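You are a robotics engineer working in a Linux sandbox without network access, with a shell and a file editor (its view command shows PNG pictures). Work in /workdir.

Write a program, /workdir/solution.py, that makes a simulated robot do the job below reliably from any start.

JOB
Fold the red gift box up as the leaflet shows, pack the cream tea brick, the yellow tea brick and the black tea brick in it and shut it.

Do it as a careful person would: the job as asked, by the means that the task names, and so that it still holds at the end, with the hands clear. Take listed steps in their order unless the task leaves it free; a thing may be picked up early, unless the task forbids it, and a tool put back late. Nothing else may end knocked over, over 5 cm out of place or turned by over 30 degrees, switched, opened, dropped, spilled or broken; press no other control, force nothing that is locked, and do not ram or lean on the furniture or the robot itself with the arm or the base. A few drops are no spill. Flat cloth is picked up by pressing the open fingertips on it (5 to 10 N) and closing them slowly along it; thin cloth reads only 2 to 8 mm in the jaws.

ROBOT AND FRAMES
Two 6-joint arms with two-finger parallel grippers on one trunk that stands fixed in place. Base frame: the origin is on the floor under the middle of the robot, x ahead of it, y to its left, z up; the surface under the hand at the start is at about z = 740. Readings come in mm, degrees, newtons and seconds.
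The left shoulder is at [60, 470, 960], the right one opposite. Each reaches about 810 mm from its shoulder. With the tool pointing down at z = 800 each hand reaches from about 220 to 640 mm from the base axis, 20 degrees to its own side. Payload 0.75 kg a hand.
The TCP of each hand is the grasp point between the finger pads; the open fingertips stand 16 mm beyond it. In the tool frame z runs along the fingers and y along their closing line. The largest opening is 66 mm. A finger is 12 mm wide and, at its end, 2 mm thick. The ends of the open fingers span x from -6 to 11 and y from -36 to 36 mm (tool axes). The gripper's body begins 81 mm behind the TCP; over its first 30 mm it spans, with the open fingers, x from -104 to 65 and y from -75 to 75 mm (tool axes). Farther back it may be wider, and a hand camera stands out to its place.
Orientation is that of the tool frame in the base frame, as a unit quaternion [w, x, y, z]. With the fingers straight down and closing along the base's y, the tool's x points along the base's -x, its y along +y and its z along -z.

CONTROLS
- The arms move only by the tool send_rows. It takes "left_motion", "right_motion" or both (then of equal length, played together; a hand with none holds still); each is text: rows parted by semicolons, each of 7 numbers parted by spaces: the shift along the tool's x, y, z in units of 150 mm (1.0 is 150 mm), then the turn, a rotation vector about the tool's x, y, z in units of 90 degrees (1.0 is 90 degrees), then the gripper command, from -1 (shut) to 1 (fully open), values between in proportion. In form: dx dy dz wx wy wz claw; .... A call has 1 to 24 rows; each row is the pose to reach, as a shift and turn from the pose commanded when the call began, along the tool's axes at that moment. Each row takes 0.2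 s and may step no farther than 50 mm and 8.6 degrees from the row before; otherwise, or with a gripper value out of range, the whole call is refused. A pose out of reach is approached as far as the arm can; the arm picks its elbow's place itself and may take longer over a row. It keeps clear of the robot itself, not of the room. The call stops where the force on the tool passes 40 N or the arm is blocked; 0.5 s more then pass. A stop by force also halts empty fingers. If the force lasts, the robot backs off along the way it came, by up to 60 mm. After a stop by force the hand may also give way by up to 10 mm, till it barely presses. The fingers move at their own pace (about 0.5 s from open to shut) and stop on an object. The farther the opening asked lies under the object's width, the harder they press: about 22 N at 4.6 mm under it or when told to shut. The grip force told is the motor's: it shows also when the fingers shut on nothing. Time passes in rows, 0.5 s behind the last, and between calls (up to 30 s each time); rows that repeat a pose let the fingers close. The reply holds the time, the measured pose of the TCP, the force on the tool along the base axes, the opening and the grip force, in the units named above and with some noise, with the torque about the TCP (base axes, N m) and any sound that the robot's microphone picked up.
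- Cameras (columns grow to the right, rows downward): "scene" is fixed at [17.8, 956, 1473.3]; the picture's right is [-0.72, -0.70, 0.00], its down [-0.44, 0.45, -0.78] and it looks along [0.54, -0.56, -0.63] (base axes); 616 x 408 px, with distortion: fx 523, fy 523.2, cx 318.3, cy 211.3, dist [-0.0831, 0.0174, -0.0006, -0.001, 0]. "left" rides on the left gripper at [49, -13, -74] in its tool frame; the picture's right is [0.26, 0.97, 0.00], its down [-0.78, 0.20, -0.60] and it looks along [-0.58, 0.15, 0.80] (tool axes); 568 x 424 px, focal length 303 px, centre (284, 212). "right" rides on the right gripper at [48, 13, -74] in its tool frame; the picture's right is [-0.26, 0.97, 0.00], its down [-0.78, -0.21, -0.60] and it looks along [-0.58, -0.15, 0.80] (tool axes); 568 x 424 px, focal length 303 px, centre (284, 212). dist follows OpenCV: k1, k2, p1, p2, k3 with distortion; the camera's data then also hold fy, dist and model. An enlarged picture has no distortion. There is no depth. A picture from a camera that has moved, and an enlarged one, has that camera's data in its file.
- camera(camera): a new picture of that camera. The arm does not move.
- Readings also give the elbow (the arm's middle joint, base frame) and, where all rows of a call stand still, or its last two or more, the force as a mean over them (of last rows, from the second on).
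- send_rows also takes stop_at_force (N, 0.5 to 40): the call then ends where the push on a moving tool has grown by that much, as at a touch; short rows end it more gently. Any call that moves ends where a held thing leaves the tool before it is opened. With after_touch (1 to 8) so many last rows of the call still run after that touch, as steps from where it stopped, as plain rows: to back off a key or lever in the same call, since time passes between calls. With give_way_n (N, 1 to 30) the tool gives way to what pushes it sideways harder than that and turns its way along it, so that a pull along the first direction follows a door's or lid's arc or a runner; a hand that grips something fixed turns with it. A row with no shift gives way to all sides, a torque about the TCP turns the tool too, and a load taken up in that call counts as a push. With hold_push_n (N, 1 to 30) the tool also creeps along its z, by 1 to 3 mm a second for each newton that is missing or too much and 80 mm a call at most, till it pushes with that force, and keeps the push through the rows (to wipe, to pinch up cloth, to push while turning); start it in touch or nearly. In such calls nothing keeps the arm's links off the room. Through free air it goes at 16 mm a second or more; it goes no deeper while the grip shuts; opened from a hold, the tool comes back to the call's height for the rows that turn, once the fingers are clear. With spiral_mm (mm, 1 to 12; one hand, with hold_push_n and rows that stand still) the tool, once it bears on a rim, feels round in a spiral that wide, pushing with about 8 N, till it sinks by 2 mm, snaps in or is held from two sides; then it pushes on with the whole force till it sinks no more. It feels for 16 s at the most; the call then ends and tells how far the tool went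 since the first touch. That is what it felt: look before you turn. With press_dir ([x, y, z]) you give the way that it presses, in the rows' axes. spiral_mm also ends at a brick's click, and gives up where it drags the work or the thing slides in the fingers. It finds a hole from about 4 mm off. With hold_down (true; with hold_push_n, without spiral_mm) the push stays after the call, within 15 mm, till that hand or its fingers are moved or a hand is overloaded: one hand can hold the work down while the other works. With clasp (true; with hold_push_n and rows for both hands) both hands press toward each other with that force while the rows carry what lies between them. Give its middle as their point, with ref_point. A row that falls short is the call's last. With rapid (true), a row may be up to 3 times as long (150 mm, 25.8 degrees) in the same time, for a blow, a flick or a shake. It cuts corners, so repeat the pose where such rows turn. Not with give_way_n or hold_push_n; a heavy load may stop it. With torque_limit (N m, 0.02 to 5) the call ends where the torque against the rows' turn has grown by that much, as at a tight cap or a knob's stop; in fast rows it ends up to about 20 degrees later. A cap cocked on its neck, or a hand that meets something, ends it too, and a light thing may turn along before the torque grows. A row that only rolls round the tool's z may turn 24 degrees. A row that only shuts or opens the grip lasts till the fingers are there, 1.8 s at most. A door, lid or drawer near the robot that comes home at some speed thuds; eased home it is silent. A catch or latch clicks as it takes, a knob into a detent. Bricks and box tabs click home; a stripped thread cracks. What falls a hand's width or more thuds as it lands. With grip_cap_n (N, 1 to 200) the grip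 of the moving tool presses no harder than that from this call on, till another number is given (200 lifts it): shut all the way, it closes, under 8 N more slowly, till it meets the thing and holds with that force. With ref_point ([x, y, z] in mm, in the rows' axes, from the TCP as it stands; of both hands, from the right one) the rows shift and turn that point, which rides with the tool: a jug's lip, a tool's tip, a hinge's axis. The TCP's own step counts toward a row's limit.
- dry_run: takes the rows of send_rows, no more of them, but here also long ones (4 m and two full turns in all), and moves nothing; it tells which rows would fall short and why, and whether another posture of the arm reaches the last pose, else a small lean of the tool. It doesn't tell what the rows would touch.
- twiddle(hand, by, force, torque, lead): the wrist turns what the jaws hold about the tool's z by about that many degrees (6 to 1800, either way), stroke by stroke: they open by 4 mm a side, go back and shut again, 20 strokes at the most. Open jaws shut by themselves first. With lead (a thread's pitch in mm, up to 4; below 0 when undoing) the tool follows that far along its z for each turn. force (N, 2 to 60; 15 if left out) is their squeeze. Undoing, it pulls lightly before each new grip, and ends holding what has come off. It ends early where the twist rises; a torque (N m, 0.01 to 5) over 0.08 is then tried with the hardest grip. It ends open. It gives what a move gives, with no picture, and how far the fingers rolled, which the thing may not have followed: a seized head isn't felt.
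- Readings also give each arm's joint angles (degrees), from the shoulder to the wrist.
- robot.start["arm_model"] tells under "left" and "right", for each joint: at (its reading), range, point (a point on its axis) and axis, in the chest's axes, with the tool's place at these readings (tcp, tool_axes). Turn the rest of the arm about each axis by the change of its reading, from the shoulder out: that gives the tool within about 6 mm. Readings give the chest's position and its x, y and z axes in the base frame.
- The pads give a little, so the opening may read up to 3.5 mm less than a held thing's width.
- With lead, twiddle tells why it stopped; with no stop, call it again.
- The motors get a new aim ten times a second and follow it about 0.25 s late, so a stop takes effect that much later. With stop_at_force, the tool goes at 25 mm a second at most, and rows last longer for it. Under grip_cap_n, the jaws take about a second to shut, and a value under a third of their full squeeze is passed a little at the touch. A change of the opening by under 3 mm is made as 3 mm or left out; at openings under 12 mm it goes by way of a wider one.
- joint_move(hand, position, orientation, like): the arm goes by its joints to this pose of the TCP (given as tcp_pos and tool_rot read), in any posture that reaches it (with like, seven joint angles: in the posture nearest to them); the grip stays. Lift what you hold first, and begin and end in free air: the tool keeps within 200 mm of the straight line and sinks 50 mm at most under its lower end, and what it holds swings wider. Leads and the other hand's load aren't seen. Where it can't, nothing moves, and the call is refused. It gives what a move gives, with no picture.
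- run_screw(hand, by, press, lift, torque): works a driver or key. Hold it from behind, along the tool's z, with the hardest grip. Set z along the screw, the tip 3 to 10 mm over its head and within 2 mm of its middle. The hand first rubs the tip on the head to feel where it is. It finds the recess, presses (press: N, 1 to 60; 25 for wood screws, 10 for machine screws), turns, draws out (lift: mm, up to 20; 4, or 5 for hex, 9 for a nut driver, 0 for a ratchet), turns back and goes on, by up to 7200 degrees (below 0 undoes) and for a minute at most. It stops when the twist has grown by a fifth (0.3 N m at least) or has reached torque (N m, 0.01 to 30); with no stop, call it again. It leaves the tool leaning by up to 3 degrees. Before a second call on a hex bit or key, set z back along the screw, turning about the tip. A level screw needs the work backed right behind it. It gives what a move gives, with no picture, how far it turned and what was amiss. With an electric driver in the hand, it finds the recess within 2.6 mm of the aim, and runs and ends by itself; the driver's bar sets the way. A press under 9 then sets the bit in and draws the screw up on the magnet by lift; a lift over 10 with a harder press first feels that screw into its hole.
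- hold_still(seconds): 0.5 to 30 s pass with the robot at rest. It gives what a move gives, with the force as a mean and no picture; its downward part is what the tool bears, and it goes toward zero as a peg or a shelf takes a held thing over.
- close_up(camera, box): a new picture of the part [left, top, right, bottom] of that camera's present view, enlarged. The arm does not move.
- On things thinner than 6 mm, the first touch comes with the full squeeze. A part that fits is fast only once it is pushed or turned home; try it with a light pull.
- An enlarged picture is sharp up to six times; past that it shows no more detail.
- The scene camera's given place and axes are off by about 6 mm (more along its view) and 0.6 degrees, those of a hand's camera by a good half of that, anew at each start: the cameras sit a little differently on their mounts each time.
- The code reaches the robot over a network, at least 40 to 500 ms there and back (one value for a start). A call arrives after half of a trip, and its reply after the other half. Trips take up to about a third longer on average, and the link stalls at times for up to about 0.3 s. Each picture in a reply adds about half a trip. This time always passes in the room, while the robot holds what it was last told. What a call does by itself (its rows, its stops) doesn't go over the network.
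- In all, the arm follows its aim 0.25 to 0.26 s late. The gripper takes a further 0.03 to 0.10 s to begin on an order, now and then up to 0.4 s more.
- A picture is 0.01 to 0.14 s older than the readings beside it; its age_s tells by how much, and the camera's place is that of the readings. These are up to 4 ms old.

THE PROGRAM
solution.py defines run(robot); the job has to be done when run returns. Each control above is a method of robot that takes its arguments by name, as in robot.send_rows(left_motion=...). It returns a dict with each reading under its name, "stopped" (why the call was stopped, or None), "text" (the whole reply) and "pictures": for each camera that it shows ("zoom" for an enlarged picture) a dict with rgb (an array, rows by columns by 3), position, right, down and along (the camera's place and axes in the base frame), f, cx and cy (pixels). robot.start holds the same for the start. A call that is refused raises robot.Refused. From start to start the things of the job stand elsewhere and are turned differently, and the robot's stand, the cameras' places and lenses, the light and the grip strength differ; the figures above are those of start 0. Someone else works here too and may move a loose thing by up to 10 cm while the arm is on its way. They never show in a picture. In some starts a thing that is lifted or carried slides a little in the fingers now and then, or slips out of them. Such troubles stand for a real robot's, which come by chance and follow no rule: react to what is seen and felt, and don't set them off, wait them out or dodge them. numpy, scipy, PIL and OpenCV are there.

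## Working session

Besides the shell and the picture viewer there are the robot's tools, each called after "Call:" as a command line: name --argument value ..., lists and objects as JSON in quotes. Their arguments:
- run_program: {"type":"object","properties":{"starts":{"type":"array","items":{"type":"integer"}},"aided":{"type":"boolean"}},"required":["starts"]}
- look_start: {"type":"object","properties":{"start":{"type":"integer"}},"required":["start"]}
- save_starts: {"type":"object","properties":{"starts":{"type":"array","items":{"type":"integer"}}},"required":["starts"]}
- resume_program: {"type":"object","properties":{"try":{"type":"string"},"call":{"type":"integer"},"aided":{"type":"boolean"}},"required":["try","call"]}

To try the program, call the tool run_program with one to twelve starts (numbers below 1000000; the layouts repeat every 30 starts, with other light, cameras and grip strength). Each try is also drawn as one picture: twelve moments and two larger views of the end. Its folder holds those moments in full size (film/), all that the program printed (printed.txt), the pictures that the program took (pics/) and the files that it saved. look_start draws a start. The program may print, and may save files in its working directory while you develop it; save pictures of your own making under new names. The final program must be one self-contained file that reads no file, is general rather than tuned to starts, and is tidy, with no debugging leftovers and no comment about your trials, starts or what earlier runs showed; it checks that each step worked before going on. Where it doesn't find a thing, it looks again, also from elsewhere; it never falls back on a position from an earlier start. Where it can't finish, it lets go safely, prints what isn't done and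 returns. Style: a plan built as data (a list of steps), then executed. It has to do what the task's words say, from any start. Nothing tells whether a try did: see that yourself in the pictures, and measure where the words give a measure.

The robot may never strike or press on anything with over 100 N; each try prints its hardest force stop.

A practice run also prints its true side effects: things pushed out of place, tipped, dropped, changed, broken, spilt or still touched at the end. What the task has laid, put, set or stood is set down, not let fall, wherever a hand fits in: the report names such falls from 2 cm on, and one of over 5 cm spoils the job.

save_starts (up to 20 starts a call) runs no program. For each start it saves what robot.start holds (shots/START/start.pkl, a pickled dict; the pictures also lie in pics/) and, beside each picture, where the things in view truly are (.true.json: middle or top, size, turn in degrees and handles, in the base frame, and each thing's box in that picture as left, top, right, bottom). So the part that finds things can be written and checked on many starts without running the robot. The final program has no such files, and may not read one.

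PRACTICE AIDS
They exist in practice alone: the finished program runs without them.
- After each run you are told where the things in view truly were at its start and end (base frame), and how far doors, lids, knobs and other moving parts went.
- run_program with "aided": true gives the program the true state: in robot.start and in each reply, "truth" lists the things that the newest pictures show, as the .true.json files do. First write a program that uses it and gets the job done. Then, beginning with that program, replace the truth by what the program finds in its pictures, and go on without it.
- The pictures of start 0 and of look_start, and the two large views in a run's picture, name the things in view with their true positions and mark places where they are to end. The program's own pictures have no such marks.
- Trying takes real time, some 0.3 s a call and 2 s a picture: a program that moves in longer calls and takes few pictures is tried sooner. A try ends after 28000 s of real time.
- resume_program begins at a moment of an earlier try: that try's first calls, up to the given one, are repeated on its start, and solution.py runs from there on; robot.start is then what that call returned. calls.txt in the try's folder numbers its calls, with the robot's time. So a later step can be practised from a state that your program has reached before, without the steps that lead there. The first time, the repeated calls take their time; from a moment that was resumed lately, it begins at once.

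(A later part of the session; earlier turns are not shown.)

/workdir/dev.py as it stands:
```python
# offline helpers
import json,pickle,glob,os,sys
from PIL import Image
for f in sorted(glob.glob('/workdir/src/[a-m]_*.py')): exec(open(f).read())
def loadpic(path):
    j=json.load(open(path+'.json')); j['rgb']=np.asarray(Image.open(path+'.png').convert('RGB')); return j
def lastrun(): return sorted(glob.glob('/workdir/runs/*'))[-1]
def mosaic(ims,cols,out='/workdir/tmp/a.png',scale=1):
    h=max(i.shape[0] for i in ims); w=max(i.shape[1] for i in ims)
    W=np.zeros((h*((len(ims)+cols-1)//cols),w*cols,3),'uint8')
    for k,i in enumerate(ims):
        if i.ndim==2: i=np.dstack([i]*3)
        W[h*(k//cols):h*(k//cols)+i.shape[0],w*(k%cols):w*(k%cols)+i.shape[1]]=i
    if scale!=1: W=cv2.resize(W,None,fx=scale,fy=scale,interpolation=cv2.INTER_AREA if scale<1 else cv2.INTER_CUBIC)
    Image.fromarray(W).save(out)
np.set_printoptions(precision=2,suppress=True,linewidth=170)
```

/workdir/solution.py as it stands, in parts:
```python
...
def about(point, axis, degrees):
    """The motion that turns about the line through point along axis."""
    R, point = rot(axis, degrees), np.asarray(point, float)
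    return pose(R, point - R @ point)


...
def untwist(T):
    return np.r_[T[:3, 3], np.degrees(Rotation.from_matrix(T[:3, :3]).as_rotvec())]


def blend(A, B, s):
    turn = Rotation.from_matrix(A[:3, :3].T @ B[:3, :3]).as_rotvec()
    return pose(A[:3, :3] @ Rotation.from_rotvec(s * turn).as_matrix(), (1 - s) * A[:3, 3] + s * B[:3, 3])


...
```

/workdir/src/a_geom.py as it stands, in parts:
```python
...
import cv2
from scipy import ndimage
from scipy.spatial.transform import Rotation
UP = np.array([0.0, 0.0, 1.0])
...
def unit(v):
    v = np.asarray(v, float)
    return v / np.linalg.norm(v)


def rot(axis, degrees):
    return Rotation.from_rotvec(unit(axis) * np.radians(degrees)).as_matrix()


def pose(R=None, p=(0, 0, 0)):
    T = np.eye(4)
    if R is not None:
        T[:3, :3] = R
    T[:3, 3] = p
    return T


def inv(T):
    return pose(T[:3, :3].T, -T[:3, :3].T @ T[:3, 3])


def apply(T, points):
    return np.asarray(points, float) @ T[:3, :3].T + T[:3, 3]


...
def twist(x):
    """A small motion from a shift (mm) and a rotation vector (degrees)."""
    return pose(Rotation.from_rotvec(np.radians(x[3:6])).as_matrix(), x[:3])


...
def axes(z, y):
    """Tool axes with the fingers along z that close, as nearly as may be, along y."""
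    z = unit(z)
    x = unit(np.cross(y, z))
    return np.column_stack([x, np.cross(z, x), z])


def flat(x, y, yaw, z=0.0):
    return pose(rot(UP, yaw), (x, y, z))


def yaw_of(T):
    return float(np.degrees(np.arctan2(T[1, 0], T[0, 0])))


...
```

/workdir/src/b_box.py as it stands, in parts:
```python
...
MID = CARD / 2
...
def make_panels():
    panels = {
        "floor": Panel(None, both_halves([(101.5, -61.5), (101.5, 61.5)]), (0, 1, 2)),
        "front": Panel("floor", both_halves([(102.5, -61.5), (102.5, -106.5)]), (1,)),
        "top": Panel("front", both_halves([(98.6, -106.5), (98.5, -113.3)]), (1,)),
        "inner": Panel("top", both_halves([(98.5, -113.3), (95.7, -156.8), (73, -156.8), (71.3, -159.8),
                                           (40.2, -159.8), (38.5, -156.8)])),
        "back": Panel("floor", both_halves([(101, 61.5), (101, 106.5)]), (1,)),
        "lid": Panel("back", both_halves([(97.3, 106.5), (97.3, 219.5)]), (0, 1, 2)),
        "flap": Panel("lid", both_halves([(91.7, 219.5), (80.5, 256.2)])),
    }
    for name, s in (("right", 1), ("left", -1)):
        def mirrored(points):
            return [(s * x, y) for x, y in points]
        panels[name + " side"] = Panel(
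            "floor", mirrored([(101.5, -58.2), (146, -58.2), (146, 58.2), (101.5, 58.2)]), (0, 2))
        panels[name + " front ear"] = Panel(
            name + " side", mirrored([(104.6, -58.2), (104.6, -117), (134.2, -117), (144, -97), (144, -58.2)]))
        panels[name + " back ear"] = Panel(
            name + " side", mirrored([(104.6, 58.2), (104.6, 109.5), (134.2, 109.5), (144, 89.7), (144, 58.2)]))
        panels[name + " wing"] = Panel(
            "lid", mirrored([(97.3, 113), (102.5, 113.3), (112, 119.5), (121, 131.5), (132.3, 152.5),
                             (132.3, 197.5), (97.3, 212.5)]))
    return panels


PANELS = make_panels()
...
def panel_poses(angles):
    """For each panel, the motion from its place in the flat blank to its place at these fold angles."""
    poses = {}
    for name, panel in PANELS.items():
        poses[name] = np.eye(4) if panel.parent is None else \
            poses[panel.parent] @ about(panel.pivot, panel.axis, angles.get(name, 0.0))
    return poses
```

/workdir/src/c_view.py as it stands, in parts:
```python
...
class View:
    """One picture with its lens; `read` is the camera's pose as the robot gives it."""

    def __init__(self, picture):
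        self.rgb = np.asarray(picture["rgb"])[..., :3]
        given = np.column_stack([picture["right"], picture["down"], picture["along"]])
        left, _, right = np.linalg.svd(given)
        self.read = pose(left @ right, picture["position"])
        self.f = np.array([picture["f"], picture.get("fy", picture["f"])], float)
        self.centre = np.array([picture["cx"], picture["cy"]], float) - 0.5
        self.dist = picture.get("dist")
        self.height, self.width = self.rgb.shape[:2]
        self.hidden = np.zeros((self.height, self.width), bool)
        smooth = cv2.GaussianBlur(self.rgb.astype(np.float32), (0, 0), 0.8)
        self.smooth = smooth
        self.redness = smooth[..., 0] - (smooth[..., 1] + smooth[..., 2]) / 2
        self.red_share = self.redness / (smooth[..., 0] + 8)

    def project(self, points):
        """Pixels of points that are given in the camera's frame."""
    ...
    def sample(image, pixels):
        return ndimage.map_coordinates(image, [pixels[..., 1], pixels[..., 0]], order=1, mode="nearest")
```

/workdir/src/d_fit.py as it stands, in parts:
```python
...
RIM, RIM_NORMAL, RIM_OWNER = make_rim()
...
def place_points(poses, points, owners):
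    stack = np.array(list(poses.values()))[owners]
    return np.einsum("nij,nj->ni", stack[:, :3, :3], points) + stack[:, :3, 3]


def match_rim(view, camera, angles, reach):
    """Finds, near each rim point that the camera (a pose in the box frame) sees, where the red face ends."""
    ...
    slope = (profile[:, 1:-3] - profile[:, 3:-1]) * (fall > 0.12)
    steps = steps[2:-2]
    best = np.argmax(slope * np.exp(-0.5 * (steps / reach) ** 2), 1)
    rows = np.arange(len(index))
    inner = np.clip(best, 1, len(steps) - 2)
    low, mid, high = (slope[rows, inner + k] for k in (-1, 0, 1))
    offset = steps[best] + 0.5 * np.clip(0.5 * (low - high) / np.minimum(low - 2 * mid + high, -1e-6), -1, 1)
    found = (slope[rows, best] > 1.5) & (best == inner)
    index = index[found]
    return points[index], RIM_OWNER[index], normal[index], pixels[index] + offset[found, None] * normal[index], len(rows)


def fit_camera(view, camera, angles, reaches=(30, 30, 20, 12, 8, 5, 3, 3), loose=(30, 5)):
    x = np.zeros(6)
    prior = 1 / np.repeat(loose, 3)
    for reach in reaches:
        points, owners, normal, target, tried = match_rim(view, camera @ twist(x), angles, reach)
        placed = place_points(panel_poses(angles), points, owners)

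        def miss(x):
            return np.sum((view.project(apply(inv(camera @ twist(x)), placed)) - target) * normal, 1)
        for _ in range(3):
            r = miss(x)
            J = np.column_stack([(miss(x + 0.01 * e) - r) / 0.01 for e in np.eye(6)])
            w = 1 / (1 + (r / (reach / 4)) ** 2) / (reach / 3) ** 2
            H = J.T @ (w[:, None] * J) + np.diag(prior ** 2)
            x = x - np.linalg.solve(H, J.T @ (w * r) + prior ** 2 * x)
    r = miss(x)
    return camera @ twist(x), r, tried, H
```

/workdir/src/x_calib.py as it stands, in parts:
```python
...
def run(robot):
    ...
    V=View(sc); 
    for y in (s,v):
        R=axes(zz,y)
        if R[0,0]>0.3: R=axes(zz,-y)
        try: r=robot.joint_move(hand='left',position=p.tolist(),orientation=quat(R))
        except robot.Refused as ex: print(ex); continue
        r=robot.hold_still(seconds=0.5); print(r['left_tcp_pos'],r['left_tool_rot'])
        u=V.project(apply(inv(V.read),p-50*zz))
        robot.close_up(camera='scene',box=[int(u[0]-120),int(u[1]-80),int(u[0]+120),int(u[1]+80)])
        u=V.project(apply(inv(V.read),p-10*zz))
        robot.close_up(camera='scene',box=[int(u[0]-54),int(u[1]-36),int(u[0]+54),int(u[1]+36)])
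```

```bash
cd /workdir
cat > src/e_arm.py <<'EOF'


# ---------------------------------------------------------------- the arms

HANDS = ("left", "right")
FULL_OPENING = 66.0
JOINTS = [0, 1, 3, 4, 5, 6]
UPPER_ARM, FOREARM, HAND = np.array([59.55, 0, 300.0]), 300.0, 199.7
TOOL_AT_ZERO = np.array([[0.0, 0, 1], [0, 1, 0], [-1, 0, 0]])
TIP = np.array([3.2, 0.0, 16.0])                # the middle between the fingertips, in the tool frame


def from_reading(position, quaternion):
    w, x, y, z = quaternion
    return pose(Rotation.from_quat([x, y, z, w]).as_matrix(), position)


def spin(axis, degrees):
    """A turn about the x (0), y (1) or z (2) axis."""
    c, s = np.cos(np.radians(degrees)), np.sin(np.radians(degrees))
    i, j = (axis + 1) % 3, (axis + 2) % 3
    R = np.eye(3)
    R[i, i], R[i, j], R[j, i], R[j, j] = c, -s, s, c
    return R


def camera_mount(hand):
    side = 1 if hand == "left" else -1
    return pose(spin(2, -90 - 14.88 * side) @ spin(0, 36.6) @ spin(2, 180), (48.55, -12.9 * side, -74.8))


def finger_hull(side, opening):
    """The corners of one finger in the tool frame."""
    rings = [(16, -1.7, 8.1, 0, 2), (-39, -21, 19.5, 5, 26), (-56, -28, 27, 7, 27), (-81, -22, 22, 9, 30)]
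    return np.array([(x, side * (opening / 2 + y), z) for z, x0, x1, y0, y1 in rings for x in (x0, x1) for y in (y0, y1)])


def block(xs, ys, zs):
    return np.array([(x, y, z) for x in xs for y in ys for z in zs], float)


HAND_BLOCKS = [block((-36, 36), (-75, 75), (-112, -81)), block((34, 65), (-28, 28), (-92, -62)),
               block((-135, -75), (-25, 25), (-150, -92)), block((-80, 30), (-32, 32), (-215, -110))]


class Chain:
    """The six joints of one arm."""

    def __init__(self, hand, start):
        model = start["arm_model"][hand]
        self.mirror = -1 if hand == "left" else 1
        self.shoulder = np.add(start["chest position"], model["point"][1])
        self.range = np.array(model["range"])[JOINTS]

    def forward(self, q):
        """The tool's pose, and a point on each joint's axis with its direction."""
        m = self.mirror
        R1 = spin(2, m * q[0])
        R3 = R1 @ spin(1, q[1] + q[2] - 90)
        R4 = R3 @ spin(0, m * q[3])
        R5 = R4 @ spin(1, q[4])
        elbow = self.shoulder + R1 @ spin(1, q[1]) @ UPPER_ARM
        wrist = elbow + FOREARM * R3[:, 0]
        return (pose(R5 @ spin(0, m * q[5]) @ TOOL_AT_ZERO, wrist + HAND * R5[:, 0]),
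                np.array([self.shoulder, self.shoulder, elbow, wrist, wrist, wrist]),
                np.array([m * UP, R1[:, 1], R1[:, 1], m * R3[:, 0], R4[:, 1], m * R5[:, 0]]))

    def inverse(self, T):
        """The joint angles for a pose, elbow up and wrist bent down, and their least distance from a limit."""
        m, upper = self.mirror, np.linalg.norm(UPPER_ARM)
        wrist = T[:3, 3] - HAND * T[:3, 2] - self.shoulder
        far = np.linalg.norm(wrist)
        excess = max(far - upper - FOREARM, 0)
        bend = np.arccos(np.clip((far ** 2 - upper ** 2 - FOREARM ** 2) / (2 * upper * FOREARM), -1, 1))
        lean = np.arctan2(np.hypot(*wrist[:2]), wrist[2]) - np.arctan2(FOREARM * np.sin(bend), upper + FOREARM * np.cos(bend))
        crank = np.arctan2(UPPER_ARM[0], UPPER_ARM[2])
        q = np.degrees([m * np.arctan2(wrist[1], wrist[0]), lean - crank, bend + crank, 0, 0, 0])
        W = (spin(2, m * q[0]) @ spin(1, q[1] + q[2] - 90)).T @ T[:3, :3] @ TOOL_AT_ZERO.T
        q[3:] = np.degrees([m * np.arctan2(W[1, 0], -W[2, 0]), np.arccos(np.clip(W[0, 0], -1, 1)), m * np.arctan2(W[0, 1], W[0, 2])])
        room = min((q - self.range[:, 0]).min(), (self.range[:, 1] - q).min(), np.degrees(bend) - 10 - excess, q[4] - 8)
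        return q, float(room)

    def load(self, q):
        """The torque (N m) of the arm's weight on each joint."""
        T, points, directions = self.forward(q)
        torque = np.zeros(6)
        for middle, weight, joints in (((points[1] + points[2]) / 2, 8.8, 2), ((points[2] + points[3]) / 2, 8.8, 4),
                                       ((points[3] + T[:3, 3]) / 2 - 12 * T[:3, 0], 9.8, 6)):
            lever = middle - points[:joints]
            torque[:joints] += weight * (lever[:, 0] * directions[:joints, 1] - lever[:, 1] * directions[:joints, 0]) / 1000
        return torque

    def hulls(self, q, opening):
        """Convex parts that enclose the arm; the first two are the fingers."""
        T, points, directions = self.forward(q)
        parts = [apply(T, part) for part in [finger_hull(1, opening), finger_hull(-1, opening)] + HAND_BLOCKS]
        for a, b in ((points[1], points[2]), (points[2], points[3])):
            link = pose(axes(b - a, directions[1]), a)
            parts.append(apply(link, block((-45, 45), (-50, 50), (-40, np.linalg.norm(b - a) + 30))))
        return parts
EOF
cat > src/f_belief.py <<'EOF'


# ---------------------------------------------------------------- what is known

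FOLDS = [name for name in PANELS if name != "floor"]


def carries(fold, name):
    return name is not None and (name == fold or carries(fold, PANELS[name].parent))


CARRIES = np.array([[carries(fold, name) for fold in FOLDS] for name in PANELS], float)


def turn_effect(point, axis):
    """What one degree about an axis does to all points, as a shift at the origin and a turn."""
    turn = np.radians(axis)
    return np.r_[np.cross(point, turn), turn]


def pose_effects(T):
    return np.column_stack([np.r_[a, 0, 0, 0] for a in T[:3, :3].T] + [turn_effect(T[:3, 3], a) for a in T[:3, :3].T])


class Belief:
    """A Kalman filter over the errors of arms and cameras, the box's pose and its fold angles."""

    GIVING = [1, 2, 4]

    def __init__(self, chains, table):
        spreads = {"scene": [6, 6, 10, 0.6, 0.6, 0.6], "table": [3], "box": [0] * 6, "folds": [0] * len(FOLDS)}
        for hand in HANDS:
            spreads[hand + " joints"] = [2, 1, 1, 3, 3, 3]
            spreads[hand + " give"] = [0.04, 0.06, 0.2]
            spreads[hand + " mount"] = [2.5, 2.5, 3.5, 0.35, 0.35, 0.35]
        ends = np.cumsum([len(s) for s in spreads.values()])
        self.at = {name: np.arange(end - len(s), end) for (name, s), end in zip(spreads.items(), ends)}
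        self.P = np.diag(np.concatenate(list(spreads.values())) ** 2.0)
        self.x = np.zeros(len(self.P))
        self.x[self.at["table"]] = table
        self.chains = chains

    @property
    def table(self):
        return float(self.x[self.at["table"]][0])

    @property
    def box(self):
        x, y, yaw, lift, roll, pitch = self.x[self.at["box"]]
        return flat(x, y, yaw, self.table + lift) @ pose(spin(0, roll) @ spin(1, pitch))

    @property
    def angles(self):
        return dict(zip(FOLDS, self.x[self.at["folds"]]))

    def spread(self, fold):
        k = self.at["folds"][FOLDS.index(fold)]
        return float(np.sqrt(self.P[k, k]))

    def reset(self, index, value, spread):
        self.x[index] = value
        self.P[index, :] = self.P[:, index] = 0
        self.P[index, index] = np.square(spread)

    def set_box(self, T, shift, turn):
        self.reset(self.at["box"], [T[0, 3], T[1, 3], yaw_of(T), 0, 0, 0], [shift, shift, turn, 0.05, 0.02, 0.02])

    def set_fold(self, fold, angle, spread):
        self.reset(self.at["folds"][FOLDS.index(fold)], angle, spread)

    def joint_error(self, hand, q):
        error = self.x[self.at[hand + " joints"]].copy()
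        error[self.GIVING] += self.x[self.at[hand + " give"]] * self.extra_load(hand, q)
        return error

    def extra_load(self, hand, q):
        return self.chains[hand].load(q)[self.GIVING] - [9, 4, 0]

    def tool(self, hand, q):
        """Where the tool truly is when its joints read q."""
        return self.chains[hand].forward(q + self.joint_error(hand, q))[0]

    def camera(self, view):
        """The true pose of a picture's camera, and how each unknown moves it."""
        effects = np.zeros((6, len(self.x)))
        if view.name == "scene":
            T = view.read @ twist(self.x[self.at["scene"]])
            effects[:, self.at["scene"]] = pose_effects(T)
            return T, effects
        hand, chain = view.name, self.chains[view.name]
        q = chain.inverse(view.read @ inv(camera_mount(hand)))[0]
        tool, points, directions = chain.forward(q + self.joint_error(hand, q))
        T = tool @ camera_mount(hand) @ twist(self.x[self.at[hand + " mount"]])
        joints = np.column_stack([turn_effect(p, d) for p, d in zip(points, directions)])
        effects[:, self.at[hand + " joints"]] = joints
        effects[:, self.at[hand + " give"]] = joints[:, self.GIVING] * self.extra_load(hand, q)
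        effects[:, self.at[hand + " mount"]] = pose_effects(T)
        return T, effects

    @staticmethod
    def levers(view, camera, points, normal):
        """Pixels of points, and how far a shift and a turn of them moves each along its normal in the picture."""
        seen = apply(inv(camera), points)
        pull = normal * view.f / seen[:, 2:]
        pull = np.c_[pull, -np.sum(pull * seen[:, :2], 1) / seen[:, 2]] @ camera[:3, :3].T
        return view.project(seen), np.c_[pull, np.cross(points, pull)]

    def rim_misses(self, view, wobble, match):
        """How far (pixels) matched rim points lie off their targets, and the slopes of that."""
        points, owners, normal, target = match
        camera, effects = self.camera(view)
        camera, box, poses = camera @ twist(wobble), self.box, panel_poses(self.angles)
        pixels, levers = self.levers(view, camera, apply(box, place_points(poses, points, owners)), normal)
        effects = -effects
        effects[2, self.at["table"]] = 1
        effects[:, self.at["box"]] = pose_effects(flat(*box[:2, 3], 0, box[2, 3]))[:, [0, 1, 5, 2, 3, 4]]
        effects[:, self.at["box"][4:]] = pose_effects(box)[:, 3:5]
        creases = [(box @ poses[fold], PANELS[fold]) for fold in FOLDS]
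        effects[:, self.at["folds"]] = np.column_stack([turn_effect(apply(T, p.pivot), T[:3, :3] @ p.axis) for T, p in creases])
        slopes = levers @ effects
        slopes[:, self.at["folds"]] *= CARRIES[owners]
        return np.sum((pixels - target) * normal, 1), slopes, -levers @ pose_effects(camera)

    def see_box(self, views, reaches=(28, 28, 20, 14, 9, 6, 4, 3)):
        """Takes in pictures of the box; returns the share of the rim in sight that is where the model puts it."""
        n, mean = len(self.x), self.x.copy()
        wobble = np.tile([0.4, 0.4, 0.4, 0.08, 0.08, 0.08], len(views))
        prior = linalg.block_diag(self.P, np.diag(wobble ** 2))
        values, vectors = np.linalg.eigh(prior)
        root = vectors * np.sqrt(np.maximum(values, 0))
        z, matches = np.zeros(len(prior)), []
        for reach in reaches:
            for turn in range(3):
                shift = root @ z
                self.x = mean + shift[:n]
                wobbles = shift[n:].reshape(-1, 6)
                if turn == 0:
                    matches = [match_rim(view, inv(self.box) @ self.camera(view)[0] @ twist(w), self.angles, reach)
                               for view, w in zip(views, wobbles)]
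                H, g, misses = np.eye(len(z)), z.copy(), []
                for k, view in enumerate(views):
                    miss, slopes, own = self.rim_misses(view, wobbles[k], matches[k][0])
                    J = slopes @ root[:n] + own @ root[n + 6 * k:n + 6 * k + 6]
                    width = np.clip(np.linalg.norm(J, axis=1), 0.8, max(reach / 4, 0.8))
                    weight = 1 / (1 + (miss / width) ** 2) ** 2 / (1.5 * width) ** 2
                    H += J.T @ (weight[:, None] * J)
                    g += J.T @ (weight * miss)
                    misses.append(miss)
                z = z - np.linalg.solve(H, g)
        self.x = mean + (root @ z)[:n]
        self.P = root[:n] @ np.linalg.solve(H, root[:n].T)
        tried, met = np.zeros(len(PANELS)), np.zeros(len(PANELS))
        for (match, sought), miss in zip(matches, misses):
            tried += np.bincount(sought, minlength=len(PANELS))
            met += np.bincount(match[1][np.abs(miss) < 1.5], minlength=len(PANELS))
        return met, tried

    def update(self, miss, slopes, noise):
        gain = np.linalg.solve(slopes @ self.P @ slopes.T + np.diag(np.square(noise)), slopes @ self.P).T
        self.x = self.x - gain @ miss
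        self.P = self.P - gain @ slopes @ self.P

    def see_fingers(self, view):
        """Finds how the camera sits on its mount from the outline of the open fingers."""
        index = self.at[view.name + " mount"]
        edges = [((-1.68, 33, 15.9), (-0.349, 0.094, -1), np.arange(3, 45, 2.0)), ((-1.68, 33, 15.9), (1, 0, 0), np.arange(2, 9.0)),
                 ((8.14, 35, 15.9), (0.206, 0.419, -1), np.arange(3, 36, 1.5))]
        rows = np.array([np.array([np.add(a, np.multiply(s, d)), d, (2, 42, -5)]) * [1, side, 1]
                         for side in (1, -1) for a, d, steps in edges for s in steps])
        points, along, core = rows[:, 0], rows[:, 1], rows[:, 2]
        mean, P, brightness = self.x.copy(), self.P.copy(), view.smooth.max(2)
        for reach in (22, 22, 12, 6, 3, 3):
            camera = camera_mount(view.name) @ twist(self.x[index])
            pixels, ahead, middle = (view.project(apply(inv(camera), p)) for p in (points, points + along, core))
            normal = (ahead - pixels)[:, ::-1] * [1, -1]
            normal *= np.sign(np.sum((pixels - middle) * normal, 1, keepdims=True)) / np.linalg.norm(normal, axis=1, keepdims=True)
            steps = np.arange(-reach - 0.5, reach + 0.51, 0.25)
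            profile = view.sample(brightness, pixels[:, None] + steps[:, None] * normal[:, None])
            rise = profile[:, 4:] - profile[:, :-4]
            miss = -steps[2:-2][np.argmax(rise / (profile[:, :-4] + 30) ** 0.3, 1)]
            slopes = np.zeros((len(miss), len(mean)))
            slopes[:, index] = -self.levers(view, camera, points, normal)[1] @ pose_effects(camera)
            noise = np.maximum(reach / 3, 1.5) * (1 + (4 * miss / reach) ** 2) + 100 * (rise.max(1) < 4)
            before = miss + slopes @ (mean - self.x)
            self.x, self.P = mean.copy(), P.copy()
            self.update(before, slopes, noise)
        return float(np.mean(np.abs(miss) < 1))
EOF
python3 - <<'EOF'
s=open('/workdir/src/d_fit.py').read()
s=s[:s.index("def fit_camera")].rstrip()+"\n"
s=s.replace("""    index = index[found]
    return points[index], RIM_OWNER[index], normal[index], pixels[index] + offset[found, None] * normal[index], len(rows)""","""    sought, index = RIM_OWNER[index], index[found]
    return (points[index], RIM_OWNER[index], normal[index], pixels[index] + offset[found, None] * normal[index]), sought""")
open('/workdir/src/d_fit.py','w').write(s)
s=open('/workdir/src/c_view.py').read()
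s=s.replace("def __init__(self, picture):\n","def __init__(self, name, picture):\n        self.name = name\n")
s+='''
    def hide(self, camera, hulls, margin=5):
        """Marks what these convex bodies cover."""
        mask = np.zeros(self.hidden.shape, np.uint8)
        for hull in hulls:
            seen = apply(inv(camera), hull)
            near, far = seen[seen[:, 2] < 8], seen[seen[:, 2] >= 8]
            cuts = [a + (b - a) * (8 - a[2]) / (b[2] - a[2]) for a in near for b in far]
            if len(far):
                pixels = np.clip(self.project(np.vstack([far] + cuts)), -20000, 20000)
                cv2.fillConvexPoly(mask, cv2.convexHull(np.int32(pixels)), 1)
        self.hidden |= cv2.dilate(mask, np.ones((2 * margin + 1,) * 2, np.uint8)) > 0
'''
open('/workdir/src/c_view.py','w').write(s)
s=open('/workdir/src/a_geom.py').read()
s=s.replace("from scipy import ndimage","from scipy import linalg, ndimage")
s=s.replace('''def rot(axis, degrees):
    return Rotation.from_rotvec(unit(axis) * np.radians(degrees)).as_matrix()''','''def rot(axis, degrees):
    return cv2.Rodrigues(unit(axis) * np.radians(degrees))[0]''')
s=s.replace("Rotation.from_rotvec(np.radians(x[3:6])).as_matrix()","cv2.Rodrigues(np.radians(x[3:6]))[0]")
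open('/workdir/src/a_geom.py','w').write(s)
EOF
cat > an1.py <<'EOF'
from dev import *
import time
for run in sys.argv[1:]:
    st,log=pickle.load(open(f'runs/{run}/log.pkl','rb'))
    b=[t for t in st['truth'] if t['name']=='red gift box'][0]
    ch={h:Chain(h,st) for h in HANDS}
    for h in HANDS:
        q,room=ch[h].inverse(from_reading(st[h+'_tcp_pos'],st[h+'_tool_rot'])); print(q,st[h+'_joint angles'],room,ch[h].forward(q)[0][:3,3])
    be=Belief(ch,740); be.set_box(flat(b['centre'][0]+5,b['centre'][1]-5,b['yaw']+2),10,3)
    for h in HANDS: print('fingers',be.see_fingers(View(h,st['pictures'][h])),be.x[be.at[h+' mount']])
    for k,(hand,T,q,r) in enumerate(log):
        v=View(hand,r['pictures'][hand]); t=time.time()
        qr=ch[hand].inverse(v.read@inv(camera_mount(hand)))[0]
        v.hide(be.camera(v)[0],ch[hand].hulls(qr+be.joint_error(hand,qr),66)[:2])
        T0=inv(be.box)@be.tool(hand,qr)
        met,tried=be.see_box([v])
        T1=inv(be.box)@be.tool(hand,qr)
        if k%22<8 or k%22>18: print(hand[0],int(met.sum()),int(tried.sum()),'change',(T1-T0)[:3,3],be.x[be.at[hand+' joints']],be.x[be.at[hand+' give']],be.x[be.at['box']][:3],'%.1f'%be.table,'%.2f'%(time.time()-t))
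    for h in HANDS: print(be.x[be.at[h+' mount']])
EOF
python3 an1.py 006_start4
```

```text
[51.62 15.38 70.03 -0.16 95.34 51.61] [51.6, 15.4, 0.0, 70.0, 0.0, 95.4, 51.5] 30.656624394339374 [ 329.5  130.6 1057.8]
[50.95 11.87 80.04 -0.01 88.83 50.95] [51.0, 11.9, 0.0, 79.9, 0.0, 88.9, 50.9] 37.16885896811519 [ 322.9 -146.  1031.7]
fingers 1.0 [-0.69  2.28 -0.97 -0.03  0.09 -0.1 ]
fingers 1.0 [0.68 0.08 2.43 0.04 0.09 0.03]
l 251 267 change [ 8.33  7.32 12.55] [-2.   -0.3  -0.03  3.62  2.7   1.55] [-0.  0. -0.] [359.44  89.05  20.92] 739.1 0.08
l 120 123 change [-0.09 -0.63 -1.75] [-2.02 -0.46 -0.1   4.22  2.89  2.33] [-0.04 -0.    0.02] [358.9   88.48  21.46] 742.1 0.07
l 98 107 change [-0.45 -1.2   0.65] [-2.   -0.36 -0.48  3.98  3.35  1.96] [-0.03 -0.01  0.07] [358.8   89.9   20.92] 742.8 0.07
l 245 264 change [ 0.8  -0.1  -0.75] [-2.03 -0.59 -0.22  3.99  3.42  1.9 ] [-0.03  0.    0.01] [357.38  91.16  20.88] 743.8 0.08
l 156 160 change [ 1.27 -1.27  0.33] [-1.96 -0.89  0.16  3.85  3.45  1.59] [-0.01  0.   -0.03] [355.45  92.6   20.46] 744.5 0.07
l 235 261 change [ 0.14 -0.25  0.13] [-1.91 -0.87  0.12  3.88  3.46  1.68] [-0.01 -0.01 -0.02] [355.09  92.24  20.5 ] 744.4 0.08
l 120 141 change [0.07 0.04 0.04] [-1.89 -0.86  0.12  3.92  3.45  1.74] [-0.01 -0.   -0.01] [354.83  91.95  20.53] 744.3 0.07
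l 153 169 change [ 0.1  -0.11 -0.06] [-1.94 -0.83  0.09  3.94  3.47  1.66] [-0.01 -0.01 -0.01] [355.05  92.16  20.53] 744.2 0.07
l 240 246 change [-0.04 -0.07 -0.  ] [-2.17 -0.84  0.19  4.02  3.43  1.73] [ 0.02 -0.04 -0.05] [355.89  93.96  20.82] 744.1 0.07
l 210 213 change [ 0.05 -0.06 -0.02] [-2.16 -0.84  0.17  4.03  3.43  1.78] [ 0.02 -0.04 -0.08] [355.83  93.86  20.84] 744.2 0.07
l 166 187 change [ 0.02 -0.04 -0.  ] [-2.13 -0.84  0.18  4.03  3.43  1.8 ] [ 0.02 -0.05 -0.08] [355.64  93.77  20.83] 744.2 0.07
r 280 283 change [-3.19  3.53  2.58] [ 0.35 -0.24 -0.04  0.11 -0.31 -0.5 ] [-0. -0. -0.] [356.86  94.73  21.01] 744.2 0.08
r 217 228 change [-0.41 -0.05  0.21] [ 0.49 -0.34  0.15 -0.04 -0.29 -0.23] [-0.01 -0.   -0.04] [356.4   94.54  20.93] 744.3 0.07
r 175 189 change [-0.23  0.57  0.22] [ 0.56 -0.49  0.32  0.18 -0.16 -0.1 ] [0.01 0.   0.  ] [355.15  93.7   20.72] 744.4 0.07
r 325 340 change [-0.23 -0.14 -0.35] [ 0.61 -0.51  0.38  0.   -0.32  0.05] [0.01 0.   0.02] [355.52  94.01  20.78] 744.4 0.08
r 207 214 change [-0.24 -0.08  0.01] [ 0.61 -0.57  0.47  0.   -0.39  0.05] [0.02 0.01 0.02] [355.55  94.04  20.79] 744.4 0.07
r 162 162 change [-0.13 -0.19  0.05] [ 0.6  -0.51  0.38  0.01 -0.32  0.06] [0.01 0.   0.01] [355.62  94.23  20.78] 744.4 0.07
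r 107 108 change [ 0.02 -0.01 -0.02] [ 0.61 -0.51  0.38 -0.02 -0.31  0.1 ] [0.01 0.   0.  ] [355.56  94.24  20.77] 744.5 0.07
r 124 126 change [-0.2  -0.02 -0.02] [ 0.64 -0.54  0.42 -0.03 -0.33  0.16] [0.01 0.01 0.02] [355.43  94.29  20.74] 744.6 0.07
r 185 190 change [ 0.02 -0.08 -0.01] [ 0.64 -0.46  0.33 -0.05 -0.4   0.29] [ 0.03  0.03 -0.04] [355.42  94.96  20.65] 744.3 0.07
r 152 166 change [ 0.02 -0.    0.  ] [ 0.64 -0.45  0.33 -0.05 -0.39  0.29] [ 0.03  0.03 -0.04] [355.42  94.95  20.65] 744.3 0.07
r 199 201 change [-0.01 -0.04 -0.  ] [ 0.64 -0.44  0.32 -0.04 -0.4   0.27] [ 0.03  0.03 -0.04] [355.47  94.99  20.66] 744.2 0.07
[-1.06  2.11 -0.93 -0.15  0.3  -0.07]
[ 0.71  0.17  2.34  0.05  0.06 -0.01]
```

```bash
cd /workdir; cat > an1.py <<'EOF'
from dev import *
import collections
acc=collections.defaultdict(list)
for run in sys.argv[1:]:
    st,log=pickle.load(open(f'runs/{run}/log.pkl','rb'))
    b=[t for t in st['truth'] if t['name']=='red gift box'][0]
    ch={h:Chain(h,st) for h in HANDS}
    be=Belief(ch,740); be.set_box(flat(b['centre'][0],b['centre'][1],b['yaw']),.3,.3); be.reset(be.at['table'],740,.05)
    for h in HANDS: be.see_fingers(View(h,st['pictures'][h]))
    vs=[]
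    for k,(hand,T,q,r) in enumerate(log):
        v=View(hand,r['pictures'][hand])
        qr=ch[hand].inverse(v.read@inv(camera_mount(hand)))[0]
        v.hide(be.camera(v)[0],ch[hand].hulls(qr+be.joint_error(hand,qr),66)[:2])
        be.see_box([v]); vs.append(v)
    for h in HANDS: print(be.x[be.at[h+' joints']],be.x[be.at[h+' give']],be.x[be.at[h+' mount']])
    print(be.x[be.at['box']],b['centre'],b['yaw'])
    per=[]
    for v in vs:
        C=be.camera(v)[0]
        m,_=match_rim(v,inv(be.box)@C,{},4)
        miss,sl,own=be.rim_misses(v,np.zeros(6),m)
        per.append(np.median(abs(miss)))
        for p,o,n,ms,s in zip(*m[:3],miss,sl):
            i=np.argmin(np.linalg.norm(RIM[:,:2]-p[:2],axis=1)+(RIM_OWNER!=o)*100); N=RIM_NORMAL[i]
            k=s[be.at['box'][:2]]@(be.box[:2,:2]@N[:2])
            sg=np.sign(p[0])
            if k>0.4 and abs(ms)<2.5: acc[(list(PANELS)[o].replace('left ','').replace('right ',''),round(N[0]*sg,2)+0,round(N[1],2)+0)].append(-ms/k)
    print(np.array(per))
for k in sorted(acc): print(k,len(acc[k]),'%.2f'%np.median(acc[k]),end='; ')
EOF
python3 an1.py 006_start4 006_start12
```

```text
[-2.49  0.06 -0.66  3.92  3.4   1.08] [-0.05 -0.02 -0.08] [-1.31  1.88 -0.37 -0.14  0.43 -0.07]
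[ 0.18  0.18 -0.05  0.   -0.53 -0.03] [ 0.    0.04 -0.01] [ 0.87  0.04  2.52  0.03 -0.04 -0.02]
[360.16  93.63  20.49   0.02   0.    -0.01] [361.0, 93.0, 741.0] 20.0
[0.96 0.65 0.73 1.21 2.22 0.32 0.76 0.43 0.72 0.45 1.21 0.81 0.74 0.56 0.55 0.84 1.13 1.34 1.09 0.73 0.57 0.49 0.36 0.46 0.53 0.35 0.57 0.56 0.63 0.75 0.92 0.3  0.63
 0.37 1.44 0.44 0.45 0.54 0.41 0.39 0.36 0.82 0.26 0.32]
[ 1.38 -0.33  1.17 -2.17 -3.04 -0.14] [ 0.06  0.03 -0.13] [3.46 1.58 3.74 0.03 0.28 0.06]
[ 0.08  1.01 -1.22 -1.81  1.83 -0.4 ] [-0.03 -0.    0.05] [-4.7  -1.1  -3.55 -0.15  0.14 -0.06]
[406.22 111.08  30.    -0.01   0.02   0.02] [406.0, 112.0, 741.0] 31.0
[0.62 0.38 0.47 1.25 0.58 0.93 0.42 0.51 0.48 0.36 0.72 0.29 0.46 0.53 0.25 0.33 0.47 0.47 0.81 0.32 0.34 0.37 0.17 0.31 0.57 0.45 0.17 0.72 0.26 0.4  0.42 0.74 0.32
 0.31 0.6  0.52 0.83 0.33 0.42 0.32 0.33 0.61 0.58 0.47]
('back', np.float64(1.0), np.float64(0.0)) 1200 -0.04; ('back ear', np.float64(-1.0), np.float64(0.0)) 1288 0.08; ('back ear', np.float64(0.0), np.float64(1.0)) 670 0.58; ('back ear', np.float64(0.9), np.float64(0.44)) 394 0.49; ('back ear', np.float64(1.0), np.float64(0.0)) 596 0.30; ('flap', np.float64(0.0), np.float64(1.0)) 1047 -0.60; ('flap', np.float64(0.96), np.float64(0.29)) 557 -0.21; ('front', np.float64(1.0), np.float64(0.0)) 927 -0.37; ('front ear', np.float64(-1.0), np.float64(0.0)) 1178 -0.21; ('front ear', np.float64(0.0), np.float64(-1.0)) 503 0.15; ('front ear', np.float64(0.9), np.float64(-0.44)) 368 0.16; ('front ear', np.float64(1.0), np.float64(0.0)) 792 0.17; ('inner', np.float64(0.0), np.float64(-1.0)) 1526 -0.22; ('inner', np.float64(1.0), np.float64(-0.06)) 718 -0.17; ('side', np.float64(1.0), np.float64(0.0)) 2649 0.09; ('top', np.float64(1.0), np.float64(-0.01)) 80 -0.25; ('wing', np.float64(0.06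), np.float64(-1.0)) 104 0.52; ('wing', np.float64(0.39), np.float64(0.92)) 562 0.40; ('wing', np.float64(0.55), np.float64(-0.84)) 198 0.46; ('wing', np.float64(0.8), np.float64(-0.6)) 266 0.82; ('wing', np.float64(0.88), np.float64(-0.47)) 391 1.20; ('wing', np.float64(1.0), np.float64(0.0)) 761 1.30; 
```

```bash
cd /workdir; python3 - <<'EOF'
s=open('/workdir/src/b_box.py').read()
s=s.replace("""(97.3, 113), (102.5, 113.3), (112, 119.5), (121, 131.5), (132.3, 152.5),
                             (132.3, 197.5), (97.3, 212.5)""","""(97.3, 112.6), (102.7, 112.8), (112.4, 119), (121.8, 131), (133.6, 152.3),
                             (133.6, 197.5), (97.3, 212.8)""")
s=s.replace("(91.7, 219.5), (80.5, 256.2)","(91.6, 219.5), (80.5, 255.7)").replace("(104.6, 109.5), (134.2, 109.5), (144, 89.7), (144, 58.2)","(104.6, 110), (134.4, 110), (144.2, 90.2), (144.2, 58.2)")
s=s.replace("(104.6, -117), (134.2, -117), (144, -97), (144, -58.2)","(104.6, -117.1), (134.4, -117.1), (144.2, -97.2), (144.2, -58.2)").replace("(102.5, -61.5), (102.5, -106.5)","(102.2, -61.5), (102.2, -106.5)")
open('/workdir/src/b_box.py','w').write(s)
EOF
cat > src/g_rig.py <<'EOF'


# ---------------------------------------------------------------- moving

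class Trouble(Exception):
    """A step that cannot be done."""


SAG = np.array([0, 0.16, 0.06, 0.6, 0.1, 2.0])              # degrees for each N m of the arm's weight
SOFTNESS = np.array([0.15, 0.2, 0.14, 0.5, 0.2, 2.0])       # degrees for each N m from outside
STICTION = np.array([0.14, 0.45, 0.14, 0.14, 0.22, 0.16])   # degrees by which a joint trails without load
STICTION_LOAD = np.array([0, 0.075, 0.06, 0, 0, 0])


class Arm:
    """Turns wanted true poses into aims that allow for the arm's errors, sag and friction."""

    def __init__(self, hand, chain, belief, start):
        self.hand, self.chain, self.belief = hand, chain, belief
        self.opening = FULL_OPENING
        self.bias = np.zeros(6)
        self.note(start)
        self.aim = chain.forward(self.q)[0]
        self.sent = self.q.copy()
        self.way = np.zeros(6)

    def note(self, reply):
        hand = self.hand
        self.q = self.chain.inverse(from_reading(reply[hand + "_tcp_pos"], reply[hand + "_tool_rot"]))[0]
        self.width = reply[hand + "_gripper_width"]
        self.force = np.array(reply[hand + "_wrist_force"])

    @property
    def tool(self):
        return self.belief.tool(self.hand, self.q)

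    @property
    def tip(self):
        return apply(self.tool, TIP)

    def hulls(self):
        return self.chain.hulls(self.q + self.belief.joint_error(self.hand, self.q), self.width)

    def reading_for(self, T):
        q, room = self.chain.inverse(T)
        if room < -4:
            raise Trouble(f"the {self.hand} hand does not reach {np.round(T[:3, 3])}")
        return q - self.belief.joint_error(self.hand, q)

    def aims(self, readings, pushes):
        """The poses to ask for so that the joints pass through these readings, pushing with these forces."""
        out, last = [], self.sent
        for q, push in zip(readings, pushes):
            load = self.chain.load(q)
            self.way = np.clip(self.way + (q - last) / 0.06, -1, 1)
            asked = q - SAG * load - self.bias + self.way * (STICTION + STICTION_LOAD * np.abs(load))
            if push is not None:
                T, points, directions = self.chain.forward(q)
                asked += SOFTNESS * (np.cross(directions, apply(T, TIP) - points) @ push) / 1000
            out.append(self.chain.forward(asked)[0])
            last = q
        self.sent = last
        return out


def spaced(start, poses, speed):
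    """Poses from start through the given ones, at most `speed` mm (a degree counts as 4 mm) apart."""
    out = []
    for end in poses:
        step = untwist(inv(start) @ end)
        count = max(int(np.ceil(max(np.linalg.norm(step[:3]), 4 * np.linalg.norm(step[3:])) / speed)), 1)
        out += [blend(start, end, (k + 1) / count) for k in range(count)]
        start = end
    return out


class Rig:
    """The robot: moves in true poses, and pictures that feed the belief."""

    def __init__(self, robot):
        self.robot = robot
        chains = {hand: Chain(hand, robot.start) for hand in HANDS}
        self.belief = Belief(chains, 740.0)
        self.arms = {hand: Arm(hand, chains[hand], self.belief, robot.start) for hand in HANDS}
        self.sounds = []

    def note(self, reply):
        for arm in self.arms.values():
            arm.note(reply)
        self.sounds += [line for line in reply["text"].splitlines() if "sound" in line or "heard" in line]

    def play(self, tracks):
        """Sends, for each hand, rows of (aim, opening)."""
        count = max(len(track) for track in tracks.values())
        rows = {hand: [] for hand in tracks}
        last = {hand: self.arms[hand].aim for hand in tracks}
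        for k in range(count):
            now = {hand: track[min(k, len(track) - 1)] for hand, track in tracks.items()}
            steps = np.array([untwist(inv(last[hand]) @ now[hand][0]) for hand in tracks])
            parts = int(max(np.linalg.norm(steps[:, :3], axis=1).max() / 48, np.linalg.norm(steps[:, 3:], axis=1).max() / 8)) + 1
            for hand, (aim, opening) in now.items():
                rows[hand] += [(blend(last[hand], aim, (j + 1) / parts), opening) for j in range(parts)]
                last[hand] = aim
        for first in range(0, len(rows[hand]), 20):
            texts = {}
            for hand in tracks:
                arm, batch = self.arms[hand], rows[hand][first:first + 20]
                numbers = [np.r_[untwist(inv(arm.aim) @ aim) / ([150] * 3 + [90] * 3), 2 * opening / FULL_OPENING - 1]
                           for aim, opening in batch]
                texts[hand + "_motion"] = "; ".join(" ".join(f"{v:.6f}" for v in row) for row in numbers)
                arm.aim, arm.opening = batch[-1]
            reply = self.robot.send_rows(**texts)
            self.note(reply)
            if reply["stopped"]:
                raise Trouble("the move was stopped: " + str(reply["stopped"]))

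    def track(self, hand, poses, opening=None, push=None, speed=12.0):
        """Rows through these true poses; opening and push may be given for each pose."""
        arm, readings, openings, pushes = self.arms[hand], [], [], []
        start, was = self.belief.tool(hand, arm.sent), arm.opening
        for k, end in enumerate(poses):
            wanted = was if opening is None else opening[k] if np.ndim(opening) else opening
            part = spaced(start, [end], speed)
            readings += [arm.reading_for(T) for T in part]
            openings += list(np.linspace(was, wanted, len(part) + 1)[1:])
            pushes += [push[k] if np.ndim(push) == 2 else push] * len(part)
            start, was = end, wanted
        return list(zip(arm.aims(readings, pushes), np.clip(openings, 0, FULL_OPENING)))

    def go(self, hand, *poses, **how):
        self.play({hand: self.track(hand, poses, **how)})

    def settle(self, hand, within=1.0, tries=3):
        """In free air: trims the aim till the fingertips are where they were sent."""
        arm = self.arms[hand]
        for _ in range(tries):
            if np.linalg.norm(arm.tip - apply(self.belief.tool(hand, arm.sent), TIP)) < within:
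                break
            error = arm.q - arm.sent
            overshot = error * arm.way > 0
            arm.bias += np.clip(error, -0.5, 0.5) * (np.abs(error) > 0.06)
            arm.way = np.where(overshot & (np.abs(error) > 0.12), -np.sign(error), arm.way)
            self.play({hand: [(aim, arm.opening) for aim in arm.aims([arm.sent], [None])]})

    def swing(self, hand, goal, opening=None):
        """Goes by the joints from the present pose to another."""
        arm = self.arms[hand]
        start, end = arm.sent, arm.reading_for(goal)
        count = int(np.max(np.abs(end - start) / [4.5, 4.5, 4.5, 7, 7, 7.5])) + 2
        ease = (1 - np.cos(np.linspace(0, np.pi, count + 1)[1:])) / 4 + np.linspace(0, 0.5, count + 1)[1:]
        aims = arm.aims([start + s * (end - start) for s in ease], [None] * count)
        self.play({hand: [(aim, arm.opening if opening is None else opening) for aim in aims]})

    def view(self, name):
        view = View(name, self.robot.camera(camera=name)["pictures"][name])
        view.hide(self.belief.camera(view)[0], [part for hand, arm in self.arms.items()
                                                for part in arm.hulls()[:2 if hand == name else None]])
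        return view
EOF
cat > src/n_dbg.py <<'EOF'
import pickle,os,sys
from PIL import Image
np.set_printoptions(precision=1,suppress=True,linewidth=200)
TN={'front':'front wall','top':'wall top','inner':'inner wall','back':'back wall','flap':'lid flap','left wing':'left lid wing','right wing':'right lid wing'}
class Spy:
    """counts calls, remembers the truth"""
    def __init__(s,robot,n=0): s.r=robot; s.n=n; s.start=robot.start; s.Refused=robot.Refused; s.truth={}; s.keep(robot.start); s.log=[]
    def keep(s,r):
        s.fresh=set()
        for t in r.get('truth') or []:
            if t['name']!='tea brick': s.truth[t['name']]=t; s.fresh.add(t['name'])
        s.bricks=[t for t in r.get('truth') or [] if t['name']=='tea brick']
        if 'clock' in r: s.clock=r['clock']
    def __getattr__(s,name):
        def call(**k):
            s.n+=1
            r=getattr(s.r,name)(**k); s.keep(r); s.last=r
            extra=[l for l in r['text'].splitlines() if not l.startswith(('clock','left_','right_','chest','left joints','right joints')) and 'times; it' not in l]
            if extra and name not in('camera','close_up'): print('   [%d]'%s.n,extra)
            return r
        return call
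    def angles(s):
        return {f:s.truth['red gift box '+TN.get(f,f)]['now'] for f in FOLDS if 'red gift box '+TN.get(f,f) in s.fresh}
    def show(s,tag=''):
        b=s.truth['red gift box']
        print('[%d %.0fs]'%(s.n,s.clock),tag,'box',[int(a) for a in b['centre']],int(b['yaw']),'tilt',b['tilt'],' '.join('%s=%d'%(''.join(w[0] for w in f.split()) if ' ' in f else f,a) for f,a in s.angles().items() if abs(a)>.5))
def save(rig,tag):
    r=rig.robot; rig.robot=None
    pickle.dump((r.n,rig),open(f'ck_{r.n}.pkl','wb')) if False else pickle.dump((r.n,{k:v for k,v in rig.__dict__.items() if k not in('belief','arms')},{k:v for k,v in rig.belief.__dict__.items() if k!='chains'},{h:{k:v for k,v in a.__dict__.items() if k not in('chain','belief')} for h,a in rig.arms.items()},{h:a.chain.__dict__ for h,a in rig.arms.items()}),open(f'ck_{r.n}.pkl','wb'))
    rig.robot=r; print('checkpoint',tag,'call',r.n)
def load(robot,path):
    n,rd,bd,ad,cd=pickle.load(open('/workdir/runs/'+path,'rb'))
    rig=Rig.__new__(Rig); rig.__dict__.update(rd); rig.robot=Spy(robot,n)
    ch={}
    for h in HANDS: ch[h]=Chain.__new__(Chain); ch[h].__dict__.update(cd[h])
    rig.belief=Belief.__new__(Belief); rig.belief.__dict__.update(bd); rig.belief.chains=ch; rig.arms={}
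    for h in HANDS:
        a=Arm.__new__(Arm); a.__dict__.update(ad[h]); a.chain=ch[h]; a.belief=rig.belief; rig.arms[h]=a
    return rig
def snap(rig,tag,at=(0,0,20),size=170):
    """scene close-up round a point of the box frame; prints the truth"""
    if not hasattr(rig,'scene'): return
    v=View('scene',rig.scene); P=apply(inv(v.read),apply(rig.belief.box,at)); u=v.project(P); w=size*v.f[0]/P[2]
    w=max(w,52); box=[int(max(u[0]-w,0)),int(max(u[1]-w*.66,0)),int(min(u[0]+w,v.width)),int(min(u[1]+w*.66,v.height))]
    im=np.ascontiguousarray(rig.robot.close_up(camera='scene',box=box)['pictures']['zoom']['rgb'])
    im=np.uint8(255*np.clip(im/np.percentile(im,99),0,1)**.7)
    cv2.putText(im,'%d %s'%(rig.robot.n,tag),(4,18),0,.6,(255,255,0),2); Image.fromarray(im).save('snap_%04d.jpg'%rig.robot.n)
    rig.robot.show(tag)
def overlay(rig,view,tag=''):
    be=rig.belief; C=inv(be.box)@be.camera(view)[0]; im=np.uint8(255*np.clip(view.rgb/np.percentile(view.rgb,99),0,1)**.7)
    (pts,own,nrm,tg),_=match_rim(view,C,be.angles,3); poses=panel_poses(be.angles)
    for n,P in PANELS.items():
        X=apply(inv(C)@poses[n],np.c_[P.outline,np.full(len(P.outline),MID)])
        if X[:,2].min()>10: cv2.polylines(im,[np.int32(view.project(X)*16)],True,(0,255,255),1,cv2.LINE_AA,4)
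    for t in tg: im[int(np.clip(t[1]+.5,0,view.height-1)),int(np.clip(t[0]+.5,0,view.width-1))]=(255,255,0)
    cv2.putText(im,'%d %s %s'%(rig.robot.n,view.name,tag),(4,18),0,.6,(255,255,0),2); Image.fromarray(im).save('snap_%04d%s.jpg'%(rig.robot.n,view.name[0]))
EOF
cat > build.sh <<'EOF'
#!/bin/bash
cd /workdir; cat src/[a-n]_*.py src/$1.py > solution.py; python3 -c "import ast;ast.parse(open('solution.py').read())"
EOF
cat > sn.py <<'EOF'
# mosaic of snaps of the last run: sn.py [first [last [cols [scale]]]]
from dev import *
run=os.environ.get('RUN'); run=glob.glob('/workdir/runs/'+run+'*')[0] if run else lastrun()
a=[float(x) for x in sys.argv[1:]]+[0,9999,3,.8][len(sys.argv)-1:]
fs=[f for f in sorted(glob.glob(run+'/snap_*.jpg')) if a[0]<=int(os.path.basename(f)[5:9])<=a[1]]
mosaic([np.asarray(Image.open(f)) for f in fs],int(a[2]),scale=a[3]); print(len(fs))
EOF
cat > src/x_1.py <<'EOF'
def hand_pose(tip,z,y):
    R=axes(z,y); return pose(R,np.asarray(tip)-R@TIP)
def best(rig,hand,T):
    F=T@about(TIP,UP,180)
    return max((T,F),key=lambda A:min(rig.arms[hand].chain.inverse(A)[1],20)-abs(rig.arms[hand].chain.inverse(A)[0][5])/20)
def look_pose(rig,hand,target,far,lean,roll):
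    ch=rig.arms[hand].chain; out=unit(np.r_[(target-ch.shoulder)[:2],0]); side=np.cross(UP,out)
    R=rot(side,-lean[0])@rot(out,lean[1])@rot(UP,roll)@axes(-UP,side)
    sight=R@unit([-.4,0,.9])
    return pose(R,target-far*sight-R@camera_mount(hand)[:3,3])
def run(robot):
    robot=Spy(robot); rig=Rig(robot); be=rig.belief; rig.scene=robot.start['pictures']['scene']
    b=robot.truth['red gift box']; be.set_box(flat(*b['centre'][:2],b['yaw']),5,2); be.reset(be.at['table'],740,1)
    for h in HANDS:
        be.see_fingers(View(h,robot.start['pictures'][h]))
        arm=rig.arms[h]; T=pose(axes(-UP,[0,1,0]),[300,330*(1 if h=='left' else -1),1000]); x,y,z,w=Rotation.from_matrix(T[:3,:3]).as_quat()
        rig.note(robot.joint_move(hand=h,position=T[:3,3].tolist(),orientation=[w,x,y,z])); arm.aim=T; arm.sent=arm.q.copy()
    for h in HANDS:
        arm=rig.arms[h]; home=be.tool(h,arm.sent)
        for at,far,lean,roll in [((0,30),320,(0,0),0),((0,0),260,(20,0),80),((0,40),230,(20,-25),0),((0,0),260,(20,0),-80),((0,0),220,(10,25),0)]:
            T=look_pose(rig,h,apply(be.box,[*at,0]),far,lean,roll)
            if arm.chain.inverse(T)[1]<3: print('skip'); continue
            rig.swing(h,T); e0=arm.tip-apply(T,TIP); eq=arm.q-arm.sent; rig.settle(h); e1=arm.tip-apply(T,TIP)
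            v=rig.view(h); met,tried=be.see_box([v]); print(h,robot.n,met.sum(),tried.sum(),e0,e1,'cal',arm.tip-apply(T,TIP)-e1,eq.round(2).tolist())
        rig.swing(h,home)
    save(rig,'calibrated')
    # touch tests
    for h,at in (('left',(-60,20,3)),('right',(0,-20,3))):
        arm=rig.arms[h]; B=be.box; home=be.tool(h,arm.sent)
        out=unit(np.r_[(B[:3,3]-arm.chain.shoulder)[:2],0])
        T=best(rig,h,hand_pose(apply(B,at),-UP+.45*out,np.cross(UP,out)))
        rig.swing(h,pose(None,60*UP)@T,opening=0); rig.go(h,pose(None,8*UP)@T); print(apply(inv(B),arm.tip),arm.force)
        for f in (0,2,5,10,15):
            rig.go(h,T,push=-f*UP); print(f,apply(inv(B),arm.tip),arm.force)
        rig.go(h,pose(None,60*UP)@T); rig.swing(h,home,opening=66)
EOF
./build.sh x_1
```

```text
(no output)
```

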